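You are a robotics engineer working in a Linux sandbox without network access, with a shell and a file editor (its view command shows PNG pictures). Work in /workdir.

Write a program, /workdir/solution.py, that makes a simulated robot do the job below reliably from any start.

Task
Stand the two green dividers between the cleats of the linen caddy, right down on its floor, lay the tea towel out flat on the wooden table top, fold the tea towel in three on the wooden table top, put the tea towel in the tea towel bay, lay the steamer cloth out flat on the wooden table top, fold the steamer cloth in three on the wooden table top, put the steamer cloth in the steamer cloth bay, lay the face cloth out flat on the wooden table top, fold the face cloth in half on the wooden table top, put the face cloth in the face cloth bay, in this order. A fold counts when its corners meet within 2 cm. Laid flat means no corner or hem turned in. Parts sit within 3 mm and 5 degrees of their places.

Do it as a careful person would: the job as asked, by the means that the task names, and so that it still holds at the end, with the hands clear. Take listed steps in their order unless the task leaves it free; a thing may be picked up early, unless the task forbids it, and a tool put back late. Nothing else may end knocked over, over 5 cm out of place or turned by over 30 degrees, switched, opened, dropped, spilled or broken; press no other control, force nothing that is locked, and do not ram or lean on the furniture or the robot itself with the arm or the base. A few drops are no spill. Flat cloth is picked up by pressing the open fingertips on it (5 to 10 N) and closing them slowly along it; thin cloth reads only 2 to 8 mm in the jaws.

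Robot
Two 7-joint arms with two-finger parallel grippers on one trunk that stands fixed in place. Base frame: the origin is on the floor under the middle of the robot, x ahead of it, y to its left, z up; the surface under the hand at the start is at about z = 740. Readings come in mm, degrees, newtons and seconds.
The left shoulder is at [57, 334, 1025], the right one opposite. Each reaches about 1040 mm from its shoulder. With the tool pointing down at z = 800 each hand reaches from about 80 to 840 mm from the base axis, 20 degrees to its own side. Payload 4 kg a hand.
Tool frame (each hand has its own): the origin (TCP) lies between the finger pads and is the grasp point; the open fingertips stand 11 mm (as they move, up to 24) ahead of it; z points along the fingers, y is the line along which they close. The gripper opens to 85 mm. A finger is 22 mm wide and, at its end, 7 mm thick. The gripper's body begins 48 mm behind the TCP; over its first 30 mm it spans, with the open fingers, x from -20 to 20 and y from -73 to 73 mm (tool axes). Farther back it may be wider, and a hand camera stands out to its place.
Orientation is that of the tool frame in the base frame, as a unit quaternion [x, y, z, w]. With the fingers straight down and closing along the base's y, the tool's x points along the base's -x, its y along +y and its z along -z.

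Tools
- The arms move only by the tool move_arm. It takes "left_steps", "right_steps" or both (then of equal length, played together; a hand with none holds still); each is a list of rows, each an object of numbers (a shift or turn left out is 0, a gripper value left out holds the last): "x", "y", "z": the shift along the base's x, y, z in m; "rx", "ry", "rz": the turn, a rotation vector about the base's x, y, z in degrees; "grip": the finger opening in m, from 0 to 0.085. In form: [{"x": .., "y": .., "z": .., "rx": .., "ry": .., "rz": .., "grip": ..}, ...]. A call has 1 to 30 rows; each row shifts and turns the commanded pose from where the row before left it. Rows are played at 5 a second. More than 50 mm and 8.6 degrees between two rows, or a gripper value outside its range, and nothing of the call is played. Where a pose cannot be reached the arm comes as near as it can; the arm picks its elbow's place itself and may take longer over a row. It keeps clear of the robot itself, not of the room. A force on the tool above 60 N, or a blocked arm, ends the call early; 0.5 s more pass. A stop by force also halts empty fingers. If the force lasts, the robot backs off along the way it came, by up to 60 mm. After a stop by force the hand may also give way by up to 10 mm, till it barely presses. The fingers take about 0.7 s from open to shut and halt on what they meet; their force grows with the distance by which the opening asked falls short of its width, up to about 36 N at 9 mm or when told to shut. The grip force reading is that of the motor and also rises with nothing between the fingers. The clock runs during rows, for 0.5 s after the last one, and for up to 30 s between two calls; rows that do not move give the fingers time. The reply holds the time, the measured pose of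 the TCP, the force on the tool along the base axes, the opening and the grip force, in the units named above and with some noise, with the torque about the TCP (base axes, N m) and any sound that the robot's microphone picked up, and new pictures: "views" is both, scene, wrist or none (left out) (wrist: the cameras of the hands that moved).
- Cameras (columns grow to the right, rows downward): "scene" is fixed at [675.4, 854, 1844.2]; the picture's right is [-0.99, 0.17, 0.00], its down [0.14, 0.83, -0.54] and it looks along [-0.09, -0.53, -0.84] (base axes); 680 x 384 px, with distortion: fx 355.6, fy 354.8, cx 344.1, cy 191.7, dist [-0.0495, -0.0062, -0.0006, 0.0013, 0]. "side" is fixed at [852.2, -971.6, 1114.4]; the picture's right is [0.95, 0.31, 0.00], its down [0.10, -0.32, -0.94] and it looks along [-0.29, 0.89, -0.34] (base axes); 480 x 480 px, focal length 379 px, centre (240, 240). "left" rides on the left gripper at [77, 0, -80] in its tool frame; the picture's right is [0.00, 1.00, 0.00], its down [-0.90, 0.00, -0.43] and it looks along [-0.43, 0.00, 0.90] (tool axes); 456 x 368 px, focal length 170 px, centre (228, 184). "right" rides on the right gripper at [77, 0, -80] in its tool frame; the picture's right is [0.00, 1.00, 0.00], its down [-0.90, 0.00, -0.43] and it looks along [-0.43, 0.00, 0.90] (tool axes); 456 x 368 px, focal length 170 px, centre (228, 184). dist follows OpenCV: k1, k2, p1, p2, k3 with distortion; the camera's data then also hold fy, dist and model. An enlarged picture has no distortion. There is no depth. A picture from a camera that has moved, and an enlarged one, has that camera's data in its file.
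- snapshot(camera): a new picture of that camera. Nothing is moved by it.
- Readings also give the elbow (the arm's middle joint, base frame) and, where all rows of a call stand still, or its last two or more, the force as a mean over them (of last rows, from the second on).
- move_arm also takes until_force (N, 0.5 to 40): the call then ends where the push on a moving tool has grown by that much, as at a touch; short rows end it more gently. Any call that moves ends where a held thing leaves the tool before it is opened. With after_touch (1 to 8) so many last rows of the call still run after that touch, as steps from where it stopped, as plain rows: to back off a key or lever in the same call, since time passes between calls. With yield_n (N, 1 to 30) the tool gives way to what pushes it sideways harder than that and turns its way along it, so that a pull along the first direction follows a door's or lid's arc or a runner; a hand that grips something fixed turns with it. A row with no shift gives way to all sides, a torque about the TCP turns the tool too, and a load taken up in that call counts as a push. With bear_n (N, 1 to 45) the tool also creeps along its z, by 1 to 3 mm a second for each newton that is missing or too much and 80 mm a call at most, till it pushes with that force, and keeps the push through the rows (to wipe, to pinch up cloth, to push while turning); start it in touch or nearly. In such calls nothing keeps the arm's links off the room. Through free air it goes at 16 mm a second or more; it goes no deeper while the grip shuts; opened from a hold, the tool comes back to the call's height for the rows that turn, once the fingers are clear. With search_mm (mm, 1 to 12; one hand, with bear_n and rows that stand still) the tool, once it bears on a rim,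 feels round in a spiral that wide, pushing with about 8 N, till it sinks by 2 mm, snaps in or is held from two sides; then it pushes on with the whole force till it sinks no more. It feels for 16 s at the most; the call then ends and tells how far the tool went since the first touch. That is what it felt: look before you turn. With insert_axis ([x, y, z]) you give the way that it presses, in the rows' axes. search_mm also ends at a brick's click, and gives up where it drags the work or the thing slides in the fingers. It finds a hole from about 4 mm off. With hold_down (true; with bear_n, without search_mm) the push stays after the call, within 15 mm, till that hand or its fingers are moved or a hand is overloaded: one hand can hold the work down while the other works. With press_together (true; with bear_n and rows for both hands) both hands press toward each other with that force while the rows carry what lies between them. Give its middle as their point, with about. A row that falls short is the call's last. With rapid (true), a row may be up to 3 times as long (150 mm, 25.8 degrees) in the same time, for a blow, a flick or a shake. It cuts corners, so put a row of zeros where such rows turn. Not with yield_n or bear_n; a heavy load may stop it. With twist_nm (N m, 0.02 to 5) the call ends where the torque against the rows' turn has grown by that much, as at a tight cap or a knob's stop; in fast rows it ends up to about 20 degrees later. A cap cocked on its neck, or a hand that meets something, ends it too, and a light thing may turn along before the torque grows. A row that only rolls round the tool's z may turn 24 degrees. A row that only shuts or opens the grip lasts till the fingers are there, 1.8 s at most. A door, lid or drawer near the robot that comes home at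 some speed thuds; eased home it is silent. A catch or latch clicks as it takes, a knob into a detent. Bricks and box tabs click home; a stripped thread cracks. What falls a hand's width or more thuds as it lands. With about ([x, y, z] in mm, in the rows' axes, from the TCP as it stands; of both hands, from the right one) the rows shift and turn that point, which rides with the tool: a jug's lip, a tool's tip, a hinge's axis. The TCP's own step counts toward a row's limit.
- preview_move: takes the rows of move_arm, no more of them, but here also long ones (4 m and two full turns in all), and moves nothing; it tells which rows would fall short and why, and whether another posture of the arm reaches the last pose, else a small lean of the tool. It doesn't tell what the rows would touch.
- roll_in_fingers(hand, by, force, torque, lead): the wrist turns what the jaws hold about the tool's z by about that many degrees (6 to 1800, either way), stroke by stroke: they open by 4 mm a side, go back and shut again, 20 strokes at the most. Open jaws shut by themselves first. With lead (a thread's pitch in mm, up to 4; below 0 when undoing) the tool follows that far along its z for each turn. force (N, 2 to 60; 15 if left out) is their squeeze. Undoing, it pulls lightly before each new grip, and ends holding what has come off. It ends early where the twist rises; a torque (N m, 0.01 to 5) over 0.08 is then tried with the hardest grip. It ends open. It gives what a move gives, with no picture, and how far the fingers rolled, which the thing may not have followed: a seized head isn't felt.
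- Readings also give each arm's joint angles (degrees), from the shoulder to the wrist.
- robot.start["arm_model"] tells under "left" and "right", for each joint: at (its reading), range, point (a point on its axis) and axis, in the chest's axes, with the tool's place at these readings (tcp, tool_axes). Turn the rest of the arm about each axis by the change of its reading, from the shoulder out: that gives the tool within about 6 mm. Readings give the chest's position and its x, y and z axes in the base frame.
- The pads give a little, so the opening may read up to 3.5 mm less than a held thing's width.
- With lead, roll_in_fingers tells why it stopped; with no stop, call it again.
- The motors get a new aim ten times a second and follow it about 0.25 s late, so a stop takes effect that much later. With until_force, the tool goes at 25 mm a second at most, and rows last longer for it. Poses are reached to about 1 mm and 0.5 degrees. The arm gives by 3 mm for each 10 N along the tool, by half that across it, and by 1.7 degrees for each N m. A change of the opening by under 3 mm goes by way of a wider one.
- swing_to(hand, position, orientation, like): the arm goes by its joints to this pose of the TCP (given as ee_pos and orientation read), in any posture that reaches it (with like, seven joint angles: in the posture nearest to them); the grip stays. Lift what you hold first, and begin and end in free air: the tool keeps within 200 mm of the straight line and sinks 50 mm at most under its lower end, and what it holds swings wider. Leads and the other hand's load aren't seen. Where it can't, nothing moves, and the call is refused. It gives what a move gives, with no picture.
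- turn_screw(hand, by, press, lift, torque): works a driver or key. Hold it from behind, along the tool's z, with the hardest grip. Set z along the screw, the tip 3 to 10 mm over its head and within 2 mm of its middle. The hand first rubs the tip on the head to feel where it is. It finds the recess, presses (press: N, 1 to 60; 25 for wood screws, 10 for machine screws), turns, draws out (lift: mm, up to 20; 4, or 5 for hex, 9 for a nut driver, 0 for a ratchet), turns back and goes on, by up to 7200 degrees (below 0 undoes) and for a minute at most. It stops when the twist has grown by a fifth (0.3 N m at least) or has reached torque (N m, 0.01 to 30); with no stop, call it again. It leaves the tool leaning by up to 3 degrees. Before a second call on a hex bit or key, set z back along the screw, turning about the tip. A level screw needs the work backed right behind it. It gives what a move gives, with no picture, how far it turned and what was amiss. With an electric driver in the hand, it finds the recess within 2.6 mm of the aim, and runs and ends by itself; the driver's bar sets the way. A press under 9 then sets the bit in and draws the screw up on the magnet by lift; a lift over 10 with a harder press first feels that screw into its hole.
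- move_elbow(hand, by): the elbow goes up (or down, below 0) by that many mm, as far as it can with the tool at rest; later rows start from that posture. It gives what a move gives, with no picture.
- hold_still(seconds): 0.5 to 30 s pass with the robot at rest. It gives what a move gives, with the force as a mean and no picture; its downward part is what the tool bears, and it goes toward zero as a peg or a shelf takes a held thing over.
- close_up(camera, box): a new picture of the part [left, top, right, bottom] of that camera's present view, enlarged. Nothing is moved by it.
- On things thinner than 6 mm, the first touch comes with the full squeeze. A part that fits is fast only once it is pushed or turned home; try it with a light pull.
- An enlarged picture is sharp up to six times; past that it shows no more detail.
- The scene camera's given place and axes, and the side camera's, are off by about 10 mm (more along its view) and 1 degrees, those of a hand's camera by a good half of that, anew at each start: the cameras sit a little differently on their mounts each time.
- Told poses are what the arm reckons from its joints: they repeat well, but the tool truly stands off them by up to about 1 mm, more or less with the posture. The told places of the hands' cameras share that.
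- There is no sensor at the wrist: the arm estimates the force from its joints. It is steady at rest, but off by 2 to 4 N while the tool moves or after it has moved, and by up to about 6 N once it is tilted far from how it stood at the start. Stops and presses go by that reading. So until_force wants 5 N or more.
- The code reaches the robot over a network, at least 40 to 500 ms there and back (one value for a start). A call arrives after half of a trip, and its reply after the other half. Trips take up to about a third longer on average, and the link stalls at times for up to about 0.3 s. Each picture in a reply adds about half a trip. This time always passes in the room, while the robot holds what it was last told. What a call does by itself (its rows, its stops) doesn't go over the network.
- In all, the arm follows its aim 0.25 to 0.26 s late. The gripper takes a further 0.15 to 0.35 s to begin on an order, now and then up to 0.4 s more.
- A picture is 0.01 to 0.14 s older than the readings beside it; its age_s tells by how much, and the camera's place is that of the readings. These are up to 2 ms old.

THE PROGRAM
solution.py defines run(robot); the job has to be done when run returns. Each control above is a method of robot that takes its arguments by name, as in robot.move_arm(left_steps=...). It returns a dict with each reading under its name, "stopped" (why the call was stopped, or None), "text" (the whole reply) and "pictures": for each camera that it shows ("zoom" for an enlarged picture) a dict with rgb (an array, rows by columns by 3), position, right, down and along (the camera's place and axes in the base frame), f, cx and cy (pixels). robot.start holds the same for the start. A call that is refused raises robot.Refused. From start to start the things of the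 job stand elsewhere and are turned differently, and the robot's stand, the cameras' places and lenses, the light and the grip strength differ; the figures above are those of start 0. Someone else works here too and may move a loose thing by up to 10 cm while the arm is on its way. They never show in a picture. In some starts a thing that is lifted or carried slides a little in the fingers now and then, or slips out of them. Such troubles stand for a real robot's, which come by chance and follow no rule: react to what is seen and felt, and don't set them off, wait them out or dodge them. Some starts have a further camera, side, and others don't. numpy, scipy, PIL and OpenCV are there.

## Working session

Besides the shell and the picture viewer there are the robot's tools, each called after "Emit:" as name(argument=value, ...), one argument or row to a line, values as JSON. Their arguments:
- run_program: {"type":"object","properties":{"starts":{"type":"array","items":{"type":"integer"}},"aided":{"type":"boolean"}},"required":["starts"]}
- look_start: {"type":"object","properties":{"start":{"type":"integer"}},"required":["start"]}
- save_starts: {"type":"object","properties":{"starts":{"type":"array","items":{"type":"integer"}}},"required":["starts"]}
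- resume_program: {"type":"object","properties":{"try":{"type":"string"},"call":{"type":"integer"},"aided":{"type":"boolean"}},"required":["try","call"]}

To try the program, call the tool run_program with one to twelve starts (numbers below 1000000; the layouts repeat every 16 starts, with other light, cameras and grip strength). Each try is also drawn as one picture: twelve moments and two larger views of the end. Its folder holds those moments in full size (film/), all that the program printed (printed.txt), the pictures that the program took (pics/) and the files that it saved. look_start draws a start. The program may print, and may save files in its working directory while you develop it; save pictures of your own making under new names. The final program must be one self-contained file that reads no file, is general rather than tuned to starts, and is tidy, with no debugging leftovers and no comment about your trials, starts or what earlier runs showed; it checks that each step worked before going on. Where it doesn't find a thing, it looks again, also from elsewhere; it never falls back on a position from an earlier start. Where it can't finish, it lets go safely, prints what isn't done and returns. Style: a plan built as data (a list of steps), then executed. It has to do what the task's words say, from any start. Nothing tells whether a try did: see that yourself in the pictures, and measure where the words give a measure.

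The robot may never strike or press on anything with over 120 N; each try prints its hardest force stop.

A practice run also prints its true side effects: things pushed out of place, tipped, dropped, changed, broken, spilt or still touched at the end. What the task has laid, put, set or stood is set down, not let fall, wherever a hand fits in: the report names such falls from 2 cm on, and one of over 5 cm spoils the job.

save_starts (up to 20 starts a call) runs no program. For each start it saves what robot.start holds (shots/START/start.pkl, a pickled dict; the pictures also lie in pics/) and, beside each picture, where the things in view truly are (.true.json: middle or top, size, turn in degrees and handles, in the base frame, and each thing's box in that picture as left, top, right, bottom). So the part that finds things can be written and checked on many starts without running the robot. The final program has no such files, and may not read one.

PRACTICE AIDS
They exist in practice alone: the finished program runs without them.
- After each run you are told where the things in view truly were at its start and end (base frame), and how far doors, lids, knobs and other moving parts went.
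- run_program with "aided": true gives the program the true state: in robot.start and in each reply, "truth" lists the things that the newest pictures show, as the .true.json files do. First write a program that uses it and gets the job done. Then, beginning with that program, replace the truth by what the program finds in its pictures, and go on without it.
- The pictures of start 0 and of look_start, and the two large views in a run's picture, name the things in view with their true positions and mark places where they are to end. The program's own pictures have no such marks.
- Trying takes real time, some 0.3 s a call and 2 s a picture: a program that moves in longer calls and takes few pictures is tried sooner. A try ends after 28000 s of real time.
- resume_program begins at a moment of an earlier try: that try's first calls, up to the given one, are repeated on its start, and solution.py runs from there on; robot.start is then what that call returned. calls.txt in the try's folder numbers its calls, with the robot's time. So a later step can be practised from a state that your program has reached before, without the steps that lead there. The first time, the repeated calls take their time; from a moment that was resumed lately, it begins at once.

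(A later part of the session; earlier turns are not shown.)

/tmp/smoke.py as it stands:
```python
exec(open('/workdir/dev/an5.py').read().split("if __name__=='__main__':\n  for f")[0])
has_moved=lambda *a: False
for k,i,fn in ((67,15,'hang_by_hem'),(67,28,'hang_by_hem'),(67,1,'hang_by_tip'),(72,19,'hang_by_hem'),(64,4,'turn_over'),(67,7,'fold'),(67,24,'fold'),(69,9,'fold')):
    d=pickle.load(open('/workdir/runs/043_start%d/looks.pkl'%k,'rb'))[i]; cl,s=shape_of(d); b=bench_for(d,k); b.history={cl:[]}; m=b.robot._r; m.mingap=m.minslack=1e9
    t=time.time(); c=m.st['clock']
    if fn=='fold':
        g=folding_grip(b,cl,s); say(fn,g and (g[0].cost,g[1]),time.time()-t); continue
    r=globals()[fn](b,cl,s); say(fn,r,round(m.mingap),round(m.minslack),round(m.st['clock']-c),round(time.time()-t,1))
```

```bash
cd /workdir; cat dev/dbg.py dev/r2.py dev/v3.py dev/mock.py; cat dev/an5.py | head -30
```

```text
# ---- development helpers
import time, pickle, json
import os, builtins
_LOG = open('log.txt', 'w', buffering=1)
def print(*a, **k): builtins.print(*a, **k, file=_LOG)
def say(*a): builtins.print(*a); print(*a)
class Spy:
    def __init__(s, robot, verbose=True):
        s._r = robot; s.start = robot.start; s.Refused = robot.Refused; s.truth = {}; s.n = 0; s.verbose = verbose; s.t0 = time.time(); s.clock = 0
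        s._take(robot.start)
    def _take(s, r):
        seen = {}
        for t in r.get('truth', []) or []: seen.setdefault(t['name'], []).append(t)
        s.truth.update(seen)
        s.clock = r.get('clock', s.clock)
    def __getattr__(s, name):
        f = getattr(s._r, name)
        def call(**kw):
            s.n += 1
            r = f(**kw); s._take(r)
            if s.verbose and 'clock' in r:
                hands = [h for h in HANDS if h + '_steps' in kw or kw.get('hand') == h]
                o = {k: v for k, v in kw.items() if k in ('until_force', 'bear_n', 'rapid')}
                n = max([len(kw.get(h + '_steps', [])) for h in HANDS])
                print('  #%d t=%.1f real=%.0f %s %d %s' % (s.n, r['clock'], time.time() - s.t0, name, n, o or ''), ' | '.join('%s %s F%s o%.1f/%.0f j%s' % (h[0].upper(), r[h + '_ee_pos'], r[h + '_force'], r[h + '_opening'], r[h + '_finger_force'], np.round(r[h + '_joint angles']).astype(int).tolist()) for h in hands))
                if r['stopped']: print('     STOP', r['stopped'][:110])
                for l in r['text'].split('\n'):
                    if 'reach' in l or 'sound' in l or 'clear' in l or 'heard' in l: print('     !', l[:200])
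            return r
        return call
    def corners(s, name, show=True):
        t = s.truth[name][0]
        if show: print('  TRUTH', name, np.array(t['own_corners']).astype(int).tolist(), t['lies_open'], t['top_z'])
        return np.array(t['own_corners'])
    def zoom(s, cam, P, half):
        c = s.start['pictures'].get(cam) if 'pictures' in s.start else None
        if c is None or c.get('rgb') is None:
            if not hasattr(s, '_cams'): s._cams = {}
            if cam not in s._cams: s._cams[cam] = s.snapshot(camera=cam)['pictures'][cam]
            c = s._cams[cam]
        d = np.array(P) - c['position']; z = d @ c['along']
        u = c['cx'] + c['f'] * (d @ c['right']) / z; v = c['cy'] + c['f'] * (d @ c['down']) / z
        H, W = c['rgb'].shape[:2]; hv = c['f'] * half / z; hu = hv * W / H
        box = [int(max(0, u - hu)), int(max(0, v - hv)), int(min(W, u + hu)), int(min(H, v + hv))]
        return s.close_up(camera=cam, box=box)
def V(*a): return np.array(a, float)


import traceback
DATA = []; T_END = 1150; STATE = dict(step='', variant=None)
def truth_line(robot, name):
    if name not in robot.truth: return ''
    t = robot.truth[name][0]; c = np.array(t['own_corners'])
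    return '%s open %.2f top %d sides %s' % (c.astype(int).tolist(), t['lies_open'], t['top_z'], [round(length(c[k] - c[k - 1])) for k in range(4)])
def record(bench, cloth, s, hand):
    DATA.append(dict(name=cloth.name, pic=s.plan.view.picture, mount=bench.mount[hand], truth=bench.robot.truth.get(cloth.name, [None])[0], low=s.plan.low, high=s.plan.low + np.array(s.mask.shape) * 0.8, z=s.plan.z - cloth.thickness,
                     table=(bench.low, bench.high), caddy=tuple(bench.caddy), lay=bench.last_lay.get(cloth) and tuple(bench.last_lay[cloth]), n=bench.robot.n, acts=[], step=STATE['step'], variant=STATE['variant'], bay=hand == 'right'))
    STATE['variant'] = None
    pickle.dump(DATA, open('looks.pkl', 'wb'))
    print('LOOK', len(DATA) - 1, STATE['step'], cloth.name, 'area %.2f' % (s.area / cloth.length / cloth.width), 'sides', np.round(s.sides), 'fault', round(turned_in(s)[0][0]), truth_line(bench.robot, cloth.name))
class Enough(BaseException): pass
_find = find_cloth
def find_cloth(bench, cloth):
    if bench.robot.clock > T_END: raise Enough()
    s = _find(bench, cloth); record(bench, cloth, s, 'left'); return s
_inbay = cloth_in_bay
def cloth_in_bay(bench, cloth):
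    s = _inbay(bench, cloth)
    if s: record(bench, cloth, s, 'right')
    return s
_stroke = Grip.stroke
_take = Grip.take
def take(self, *a):
    _take(self, *a); print('NOTE grip', [(self.arms.opening(h), round(self.arms.state[h + '_finger_force'])) for h in self.fingers])
Grip.take = take
def stroke(self, openings, height, force, *more):
    kind = 'take' if openings[0] > 0 else 'out' if self.bite.tilt < 0 else 'unpinch'
    print('STROKE', kind, [(h, np.round(f.hold.xy).tolist(), round(f.yaw), round(math.degrees(math.acos(min(1, -self.touches[h].pose.rot.apply(UP)[2]))))) for h, f in self.fingers.items()], 'turn', round(self.route[-1].turn), 'end', np.round(self.route[-1].xy), 'cost', round(self.cost))
    _stroke(self, openings, height, force, *more)
    if kind == 'unpinch': return
    if DATA: DATA[-1]['acts'].append(([(h, f.place, f.inward) for h, f in self.fingers.items()], self.bite.opening, [self.arms.opening(h) for h in self.fingers])); DATA[-1]['bite'] = tuple(self.bite) + (CORNER_DEPTH,); DATA[-1].setdefault('op', STATE.get('op')); pickle.dump(DATA, open('looks.pkl', 'wb'))
    print('OPEN', STATE.get('op'), [self.arms.opening(h) for h in self.fingers], STATE.get('pinch', ''))
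Grip.stroke = stroke
def tagged(name):
    f = globals()[name]
    def g(*a, **k):
        STATE['op'] = name; return f(*a, **k)
    g.__name__ = name; globals()[name] = g
for _n in 'hang_by_tip hang_by_hem stroke_out pinch_out take_out turn_over'.split(): tagged(_n)
_stretch = Grip.stretch
def stretch(self, station, most):
    a = self.span(); s = _stretch(self, station, most); print('SPAN', round(a), round(s)); return s
Grip.stretch = stretch
K = int(os.getcwd().split('start')[-1]) if 'start' in os.getcwd() else 0
def logged(step):
    def action(bench, *a):
        STATE['step'] = STATE['op'] = step.action.__name__
        try: step.action(bench, *a)
        except Trouble as e: print('TROUBLE', type(e).__name__, round(bench.robot.clock), step.words, e); STATE['trail'] = STATE.get('trail', '') + '!'; raise
        print('DONE', round(bench.robot.clock), step.words); STATE['trail'] = STATE.get('trail', '') + dict(survey='s', seat_divider='d', lay_flat='L', fold='F', stow='P')[step.action.__name__]
    return step._replace(action=action)
PLAN = [logged(s) for s in PLAN]
_run = run
def run(robot):
    try: _run(Spy(robot))
    except Enough: pass
    except Exception as e:
        print(traceback.format_exc()); say('FAIL', repr(e)[:200])
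    say(STATE.get('trail'))
import random
T_END = 900
_r = K % 3
CLOTHS = CLOTHS[_r:] + CLOTHS[:_r]
PLAN = PLAN[:3] + PLAN[3 + 3 * _r:] + PLAN[3:3 + 3 * _r]
_rng = random.Random(K); _V = {}
def corner_opening(cloth): return _V.get(cloth, (12, 26 + 5 * cloth.thickness, 9))[1]
def corner_holds(bench, cloth, tips):
    depth, opening, force = _V.get(cloth, (12, 26 + 5 * cloth.thickness, 9))
    misses = min(max(misses_at(bench, tip) for tip in tips), 3)
    STATE['pinch'] = (depth, opening, force, misses)
    return [Hold(tip.xy + tip.inward * depth, tip.inward) for tip in tips], Bite(opening * (1 + misses / 6), 0.0, 24, force=force)
_find3 = find_cloth
def find_cloth(bench, cloth):
    _V[cloth] = _rng.choice([(11, 52, 9), (11, 48, 12), (6, 48, 9)] if cloth.thickness > 3 else [(13, 37, 9), (9, 33, 9), (6, 30, 9)]); STATE['pinch'] = ''
    return _find3(bench, cloth)
class Mock:
    Refused = Exception
    def __init__(s, k):
        s.start = pickle.load(open('/workdir/shots/%d/start.pkl' % k, 'rb'))
        s.start['truth'] = json.load(open('/workdir/shots/%d/pics/000_scene.true.json' % k))['things']
        s.st = {k: v for k, v in s.start.items()}; s.st['stopped'] = None; s.st['text'] = ''; s.mingap = 1e9; s.minslack = 1e9; s.arms = None
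    def swing_to(s, hand, position, orientation, like):
        s.st[hand + '_ee_pos'] = position; s.st[hand + '_orientation'] = orientation; return dict(s.st)
    def move_arm(s, **kw):
        n = max(len(kw.get(h + '_steps', [])) for h in HANDS); assert 0 < n <= 30
        for i in range(n):
            P = {}
            for h in HANDS:
                p = np.array(s.st[h + '_ee_pos']); R = Rotation.from_quat(s.st[h + '_orientation'])
                if h + '_steps' in kw:
                    r = kw[h + '_steps'][i]; d = V(r['x'], r['y'], r['z']) * 1000; w = V(r['rx'], r['ry'], r['rz'])
                    assert length(d) <= 50 and length(w) <= 8.6 or kw.get('rapid')
                    p = p + d; R = Rotation.from_rotvec(w, degrees=True) * R
                    if 'grip' in r: s.st[h + '_opening'] = max(2, r['grip'] * 1000)
                    s.st[h + '_force'] = [0, 0, 7]
                s.st[h + '_ee_pos'] = np.round(p, 1).tolist(); s.st[h + '_orientation'] = R.as_quat().tolist(); P[h] = Pose(p, R)
                if s.arms: s.minslack = min(s.minslack, s.arms.slack(h, P[h]))
            s.mingap = min(s.mingap, s.arms.gap(P) if s.arms else 1e9)
        s.st['clock'] += n / 5 + 0.7
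        return dict(s.st)
    def snapshot(s, camera): return dict(s.st, pictures={camera: s.start['pictures'][camera]})
    def close_up(s, camera, box): return dict(s.st, pictures={'zoom': s.start['pictures'][camera]})
def mock_bench(k):
    m = Mock(k); robot = Spy(m); b = Bench(robot)
    T = np.array(robot.truth['wooden table top'][0]['top'])[:2]
    b.low, b.high = T - (345, 595), T + (342, 595); b.caddy = Box(T + (-66.5, -410), 0., CADDY_SIZE)
    for h in HANDS: b.arms.swing(h, b.rest(h))
    m.arms = b.arms
    return m, robot, b
exec(open('/workdir/dev/looks.py').read().split("if __name__")[0])
exec(open('/workdir/dev/dbg.py').read().replace("open('log.txt'","open('/tmp/mocklog.txt'")); exec(open('/workdir/dev/mock.py').read())
def bench_for(d,k):
    m,robot,b=mock_bench(k%16); (b.low,b.high),b.caddy,b.z=d['table'],Box(*d['caddy']),d['z']
    return b
if __name__=='__main__':
  for f in sorted(glob.glob('/workdir/runs/043_start*/looks.pkl')):
    D=pickle.load(open(f,'rb')); k=int(f.split('start')[1].split('/')[0]); b=None
    for i,d in enumerate(D):
        if d['step']!='lay_flat' or not d['acts'] or 'tip' not in d.get('op',''): continue
        cl,s=shape_of(d); C=np.array(d['truth']['own_corners'])[:,:2]
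        P=np.array([t.xy for t in s.tips]); dist=np.linalg.norm(C[:,None]-P,axis=-1); on=dist.min(1)<14; ix=dist.argmin(1)
        prs=[(ix[a],ix[(a+1)%4]) for a in range(4) if on[a] and on[(a+1)%4] and length(C[a]-C[(a+1)%4])>110]
        if not prs: continue
        b=b or bench_for(d,k); b.last_lay={cl:Lay(*d['lay'])} if d['lay'] else {}
        likely,roles=cornerness(b,cl,s); cand={frozenset(p[1:]):p for p in reversed(hem_candidates(s,cl,likely,roles))}
        out=[]
        for p in prs:
            c=cand.get(frozenset(p)); ch=length(P[p[0]]-P[p[1]])
            if c is None: out.append('chord %d lk %.2f %.2f nocand'%(ch,*likely[list(p)])); continue
            holds,bite=corner_holds(b,cl,[s.tips[c[1]],s.tips[c[2]]])
            g=choose_grip(b,s,holds,bite,hang_routes(middle_of(holds,bite),across(unit(holds[1].xy-holds[0].xy)),hem_lays(b,cl,0.7*inset(cl))))
            out.append('chord %d hd %d score %.2f %s'%(ch,wrap(heading(holds[1].xy-holds[0].xy),180),c[0],'ok%d c%d'%(abs(g.fingers['left'].pitch),g.cost) if g else 'INFEASIBLE'))
        say(k,i,cl.name[:3],'%.2f'%d['truth']['lies_open'],' | '.join(out))
```

```bash
cd /workdir; sed -i 's/^has_moved=lambda \*a: False/has_moved=lambda *a: False\nfirm_hold=lambda c: 0/' /tmp/smoke.py; python3 /tmp/smoke.py; ./mk.sh r2 v3; sed -n 1,260p dev/p4_dividers.py
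```

```text
hang_by_hem True 5 5 29 0.7
hang_by_hem True 15 -2 33 1.6
hang_by_tip True 196 -9 26 0.2
hang_by_hem True 9 2 36 0.7
turn_over True 20 35 19 0.3
fold (np.float64(16.7173901415086), array([ 0.99998269, -0.00588421])) 0.7080018520355225
fold (np.float64(16.274437424694987), array([-0.99951009,  0.03129819])) 0.6192417144775391
fold (np.float64(15.746442634584383), array([-0.99951071,  0.03127828])) 0.16390037536621094
1806 solution.py


# ---------------------------------------------------------------- dividers

def loose_dividers(bench, view):
    """The green bars not yet seated, each as wide as it looks at the height of a standing divider's top; those in the caddy first."""
    plan = Plan(view, (bench.low[0] - 60, bench.caddy.centre[1] - 240), bench.high, bench.z + DIVIDER_HEIGHT, 2.0)
    green = morph(plan.classes == GREEN, cv2.MORPH_OPEN, 1)
    for slot in bench.seated:
        foot = Box(bench.caddy.point((SLOTS[slot], 0)), bench.caddy.angle + 90, DIVIDER_TOP).corners(6)
        corners = [at(xy, bench.z + CADDY_FLOOR + height) for xy in foot for height in (0, DIVIDER_HEIGHT)]
        green &= ~plan.inside(cv2.convexHull(np.float32(view.on_level(view.pixels(corners), plan.z)))[:, 0])
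    mask = green | morph(green, cv2.MORPH_DILATE, 5) & (plan.classes == GREY) & ~plan.inside(bench.caddy.corners(2))
    points, depths = plan.places(mask), cv2.distanceTransform(np.uint8(mask), cv2.DIST_L2, 5)[mask] * plan.cell
    bars, weights = [], depths.copy()
    for _ in range(4):
        lines = []
        for angle in range(180):
            counts = np.histogram(points @ across(bearing(angle)), np.arange(-1501, 1502, 2), weights=weights)[0]
            counts = np.convolve(counts, [1, 2, 3, 3, 3, 2, 1], "same")
            lines.append((counts.max(), angle, 2 * counts.argmax() - 1500))
        strength, angle, offset = max(lines)
        line = Box(offset * across(bearing(angle)), angle, DIVIDER_TOP)
        along, aside = line.local(points).T
        filled = np.histogram(along[np.abs(aside) < 5], np.arange(-1502, 1503, 4))[0] > 2
        score = np.convolve(filled, np.r_[[-2] * 3, 0, [1] * 73, 0, [-2] * 3], "same")
        if score.max() > 25 and strength > 1200:
            middle = line.point((4 * np.median(np.flatnonzero(score == score.max())) - 1500, 0))
            bars.append(Box(middle, angle, (DIVIDER_TOP[0], 2 * np.percentile(depths[np.abs(aside) < 5], 75))))
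        weights[np.abs(aside) < 25] = 0
    return sorted(bars, key=lambda bar: not is_in_caddy(bench, bar))


def is_in_caddy(bench, bar):
    return bool(bench.caddy.holds(bar.point([(-110, 0), (0, 0), (110, 0)]), -4).any())


def misalignment(bar, other):
    return abs(bar.local(other.centre)[1]) + 2 * abs(wrap(bar.angle - other.angle, 180))


def upper_face(bench, bar, size, height):
    """A face of this size at this height, measured exactly from right over the bar; None if the bar shows no such face."""
    z, frame = bench.z + height, bar.corners(25)
    plan = Plan(bench.view("right", np.insert(frame, 2, z, 1)), frame.min(0), frame.max(0), z, 0.6)
    greenness = np.log((plan.rgb[..., 1] + 4.0) / (plan.rgb[..., 0] + 4.0))
    face, shares = plan.fit(greenness, bar._replace(size=size), [(np.zeros(2), size)], (14, 5, 3))
    return face if shares.min() > 0.5 else None


def spot_divider(bench):
    """Bring the right camera straight over a loose divider that stands and give its top; a fallen one is righted first."""
    lookouts = [Box(bench.caddy.point(p), 0.0, DIVIDER_TOP) for p in ((-30, 235), (-30, 380), (-30, 60), (120, 330))]
    bars, fallen = loose_dividers(bench, bench.view("right")), []
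    for _ in range(14):
        if not bars and not lookouts:
            break
        aim = bars[0] if bars else lookouts.pop(0)
        aim = aim._replace(angle=15 + wrap(aim.angle - 15, 180))
        bench.travel({"right": bench.camera_over("right", aim.point((50, 0)), 305 if bars else 420, aim.angle, 12)})
        bars = sorted(loose_dividers(bench, bench.view("right")), key=lambda bar: misalignment(aim, bar))
        if not bars or misalignment(aim, bars[0]) > 12 or length(aim.centre - bars[0].centre) > 30:
            continue
        bar = bars.pop(0)
        bar = bar._replace(angle=aim.angle + wrap(bar.angle - aim.angle, 180))
        if is_in_caddy(bench, bar):
            bars = [lift_out(bench, bar)]
        elif bar.size[1] < 22:
            if top := upper_face(bench, bar, DIVIDER_TOP, DIVIDER_HEIGHT):
                return top
            bars.append(bar)
        elif not bars or any(misalignment(bar, other) < 20 for other in fallen):
            if not stand_up(bench, bar):
                draw_clear(bench, bar)
            bars = [bar]
        else:
            fallen.append(bar)
            bars.append(bar)
    raise Trouble("no loose divider is to be found standing")


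def divider_grasp(bench, hand, tips, angle):
    """The hand's pose on a divider, and the one rolled just enough to be in reach; the divider follows that roll."""
    for roll, pitch in sorted(itertools.product(range(-12, 13, 4), range(-32, 33, 4)), key=lambda lean: 8 * abs(lean[0]) + abs(lean[1])):
        rot = tool(angle, pitch)
        level = Pose(tips + 11 * abs(math.sin(math.radians(pitch))) * UP - TIP * rot.apply(UP), rot)
        grasp = pivoted(level, tips, at(bearing(angle), 0), roll)
        if bench.arms.slack(hand, grasp) > 0 and bench.clear(grasp):
            return level, grasp
    raise Trouble("the divider is out of reach")


def shut_on(arms, hand, grasp, *widths):
    """Go down over a divider and grip it; tells whether it reads one of these widths, and lets go if not."""
    opening, above = arms.grip[hand], arms.aim[hand]
    if arms.move({hand: grasp}, 25, until_force=7):
        arms.settle(hand, grasp)
        arms.move({hand: [Pose(grip=0.0), Pose()]})
    if any(abs(arms.opening(hand) - width) < 4 for width in widths):
        return True
    arms.go({hand: [Pose(grip=opening), above]})
    return False


def draw_clear(bench, bar):
    """Press on a divider that leaves no room for the fingers, and draw it away from the caddy's walls."""
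    way, inside = across(bearing(bar.angle)), bench.caddy.holds(bar.centre, -10)
    way *= math.copysign(1, way @ (bar.centre - bench.caddy.centre)) * (-1 if inside else 1)
    touch, _ = divider_grasp(bench, "right", at(bar.centre + way * (bar.size[1] / 2 - 9), bench.z + 4), bar.angle)
    bench.travel({"right": raised(touch, 70, 0.0)})
    if not bench.arms.move({"right": touch}, 25, until_force=7):
        bench.arms.move({"right": shifted(bench.arms.aim["right"], at(45 * way, 0))}, 30, bear_n=6)
    bench.arms.go({"right": raised(bench.arms.aim["right"], 70)})


def set_aside(bench, rot, angle):
    """Set a held divider down on a bare stretch of table and give its place; it points along this angle with the hand turned so."""
    arms, rot = bench.arms, Rotation.from_euler("z", bench.caddy.angle - angle, degrees=True) * rot
    bench.travel({"left": bench.camera_over("left", bench.caddy.point((0, 440)), 450)})
    plan = Plan(bench.view("left"), bench.low, bench.high, bench.z, 3.0)
    bench.travel({"left": bench.rest("left")})
    options = []
    for aside, along in itertools.product(range(220, 440, 20), (-40, -100, 20)):
        spot = Box(bench.caddy.point((along, aside)), bench.caddy.angle, DIVIDER_TOP)
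        pose = Pose(at(spot.centre, bench.z) - TIP * rot.apply(UP), rot)
        bare = (plan.inside(spot.corners(40)) & (plan.classes == WOOD)).sum() * plan.cell ** 2 / np.prod(DIVIDER_TOP + 80)
        options.append((min(100 * bare, 99) + min(arms.slack("right", raised(pose, 100)), 0), spot, pose))
    _, spot, pose = max(options, key=lambda option: option[0])
    arms.go({"right": [raised(pose, 100), raised(pose, 45)]}, 200)
    arms.move({"right": raised(pose, -3)}, 25, until_force=9)
    arms.go({"right": [Pose(grip=arms.opening("right") + 18), raised(arms.aim["right"], 70)]})
    return spot


def lift_out(bench, bar):
    """Feel for a divider that has fallen into the caddy and take it back to the table; gives where it is then."""
    arms = bench.arms
    floor, _ = divider_grasp(bench, "right", at(bar.centre, bench.z + CADDY_FLOOR), bar.angle)
    bench.travel({"right": raised(floor, 95, 0.0)})
    arms.move({"right": floor}, 25, until_force=6)
    height = arms.aim["right"].pos[2] - floor.pos[2]
    arms.go({"right": [raised(floor, height + 25), Pose(grip=min(bar.size[1] + 20, 64.0))]})
    if not shut_on(arms, "right", raised(floor, max(height - 14, 1)), DIVIDER_TOP[1], DIVIDER_HEIGHT):
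        draw_clear(bench, bar)
        return bar
    arms.go({"right": raised(floor, height + 85)}, 100)
    return set_aside(bench, floor.rot, bar.angle)


def stand_up(bench, bar):
    """Hand a divider that lies flat from the right hand to the left, each leaning halfway, and stand it where it lay."""
    arms, thickness = bench.arms, DIVIDER_TOP[1]
    face = upper_face(bench, bar, np.array([DIVIDER_TOP[0], DIVIDER_HEIGHT]), thickness)
    if not (face and all(bench.on_table(face.point((40, side * 38)), 3) for side in (-1, 1))):
        return False
    lying, _ = divider_grasp(bench, "right", at(face.point((40, 0)), bench.z + 1), face.angle)
    standing, _ = divider_grasp(bench, "left", at(face.point((-65, 0)), bench.z + 24), face.angle)
    bench.travel({"right": raised(lying, 25, 57.0)})
    if not shut_on(arms, "right", lying, DIVIDER_HEIGHT):
        return False

    def aloft(pose, height, roll):
        middle = at(face.centre, bench.z + height / 2)
        pose = pivoted(pivoted(pose, middle, UP, -face.angle), middle, (1, 0, 0), roll)
        return shifted(pose, at((500, face.centre[1] + 40), bench.z + 110) - middle)

    giving, taking = aloft(lying, thickness, 45), aloft(standing, DIVIDER_HEIGHT, -45)
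    backed = {hand: shifted(pose, -45 * pose.rot.apply(UP)) for hand, pose in (("right", giving), ("left", taking))}
    arms.go({"right": [raised(lying, 70), giving]}, 150)
    arms.go({"left": bench.approach("left", backed["left"]._replace(grip=30.0), bench.z + 200)[1:]})
    if not shut_on(arms, "left", taking, thickness):
        arms.go({"left": bench.rest("left")})
        arms.go({"right": [raised(lying, 70), raised(lying, 15)]}, 150)
        raise Trouble("the left hand missed the divider")
    arms.go({"right": [Pose(grip=62.0), Pose(), backed["right"], bench.rest("right")]}, 150)
    arms.go({"left": [raised(standing, 70), raised(standing, 15)]}, 150)
    arms.move({"left": raised(standing, -4)}, 25, until_force=8)
    arms.go({"left": [Pose(grip=30.0), raised(standing, 70)]})
    bench.travel({"left": bench.rest("left")})
    return True


def pick_divider(bench):
    """Grip a loose divider by its middle; gives its top as it stood and the hand's two poses on it."""
    top = spot_divider(bench)
    level, grasp = divider_grasp(bench, "right", at(top.centre, bench.z + 24), top.angle)
    if bench.caddy.holds(top.centre, 36):
        grasp = shifted(grasp, at(2.5 * across(bearing(bench.caddy.angle)), 0))
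    bench.travel({"right": raised(grasp, 32, 23.0)})
    bench.arms.settle("right", raised(grasp, 28))
    if green_share(bench.view("right"), [at(top.point((along, 0)), bench.z + DIVIDER_HEIGHT) for along in range(-90, 31, 5)]) < 0.6:
        raise Trouble("the divider has been moved")
    if not shut_on(bench.arms, "right", grasp, DIVIDER_TOP[1]):
        raise Trouble("the fingers missed the divider")
    return top, level, grasp


def green_share(view, points):
    """How many of these points in space look green, as a share."""
    red, green, _ = cv2.remap(view.picture["rgb"], np.float32(view.pixels([points])), None, cv2.INTER_LINEAR)[0].T + 4.0
    return float(np.mean(green > 1.15 * red))


def way_into_slot(bench, seat, floor):
    """Poses that feel the held divider in, leaning so that an edge leads: one end to the wall, then its side to the cleats."""
    lengthwise, sideways = (at(bearing(bench.caddy.angle + turn), 0) for turn in (90, 0))
    options = []
    for side, lean in itertools.product((-1, 1), (20, 14)):
        leaning = pivoted(seat, floor + side * DIVIDER_TOP[1] / 2 * sideways, lengthwise, side * lean)
        slanted = pivoted(leaning, floor + DIVIDER_TOP[0] / 2 * lengthwise, sideways, -2.2)
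        steps = [(slanted, -3, -3, 12), (slanted, -3, -3, 0), (slanted, 2, -3, 0), (leaning, 1.6, -3, 2), (leaning, 1.2, -3, -2.5),
                 (leaning, 1.2, 2, -2.5), (seat, 1.2, 1.6, -2.5), (seat, 1.2, 1.6, -8)]
        steps = [shifted(pose, along * lengthwise + side * aside * sideways + (CLEAT_HEIGHT + height) * UP) for pose, along, aside, height in steps]
        options.append((min(bench.arms.slack("right", steps[0]), 10) + lean / 10, steps))
    return max(options, key=lambda option: option[0])[1]


def is_seated(bench, slot):
    """Whether a divider shows in this slot from wall to wall and, pressed on its top, proves to stand on the floor."""
    view, z = bench.search_caddy(LABELS), bench.z + CADDY_FLOOR + DIVIDER_HEIGHT
    for end in (-1, 1):
        if green_share(view, [at(bench.caddy.point((SLOTS[slot] + aside, end * along)), z) for along in range(70, 145, 6) for aside in (-2, 2)]) < 0.4:
            return False
    touch = bench.stance("right", at(bench.caddy.point((SLOTS[slot], 0)), z), bench.caddy.angle, 0.0, level=True)
    bench.travel({"right": raised(touch, 24, 0.0)})
    bench.arms.move({"right": raised(touch, -8)}, 25, until_force=10)
    height = bench.arms.measured("right").pos[2] - touch.pos[2]
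    bench.arms.go({"right": raised(touch, 70)})
    if abs(height) < 2.5:
        bench.seated.add(slot)
    return slot in bench.seated


def seat_divider(bench, slot):
    """Stand a loose divider between a pair of cleats, down on the caddy's floor."""
    arms = bench.arms
    if is_seated(bench, slot):
        return
    top, level, grasp = pick_divider(bench)
    turn = Rotation.from_euler("z", bench.caddy.angle + math.copysign(90, top.angle + 30) - top.angle, degrees=True)
    floor = at(bench.caddy.point((SLOTS[slot], 0)), bench.z + CADDY_FLOOR)
    seat = Pose(floor + turn.apply(level.pos - at(top.centre, bench.z)), turn * level.rot)
    entry, *way = way_into_slot(bench, seat, floor)
    if arms.move({"right": [raised(grasp, 62), raised(entry, 6), entry]}, 200):
        arms.settle("right", entry)
        if arms.move({"right": way[:5]}, 20, until_force=14) and arms.move({"right": way[5:]}, 20, until_force=14):
            arms.move({"right": raised(way[-1], 5 - CLEAT_HEIGHT)}, 20, until_force=14)
    seated = arms.measured("right").pos[2] < seat.pos[2] + 8 and arms.opening("right") > 8
    if not seated and arms.opening("right") > 8:
        upright = raised(way[-1], arms.aim["right"].pos[2] - way[-1].pos[2] + 1)
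        arms.move({"right": [upright, raised(seat, 66)]}, 40)
        set_aside(bench, level.rot, top.angle)
    else:
        arms.go({"right": [Pose(grip=30.0), raised(arms.aim["right"], 70)]})
    if not (seated and is_seated(bench, slot)):
        raise Trouble("the divider did not go down between the cleats")
```

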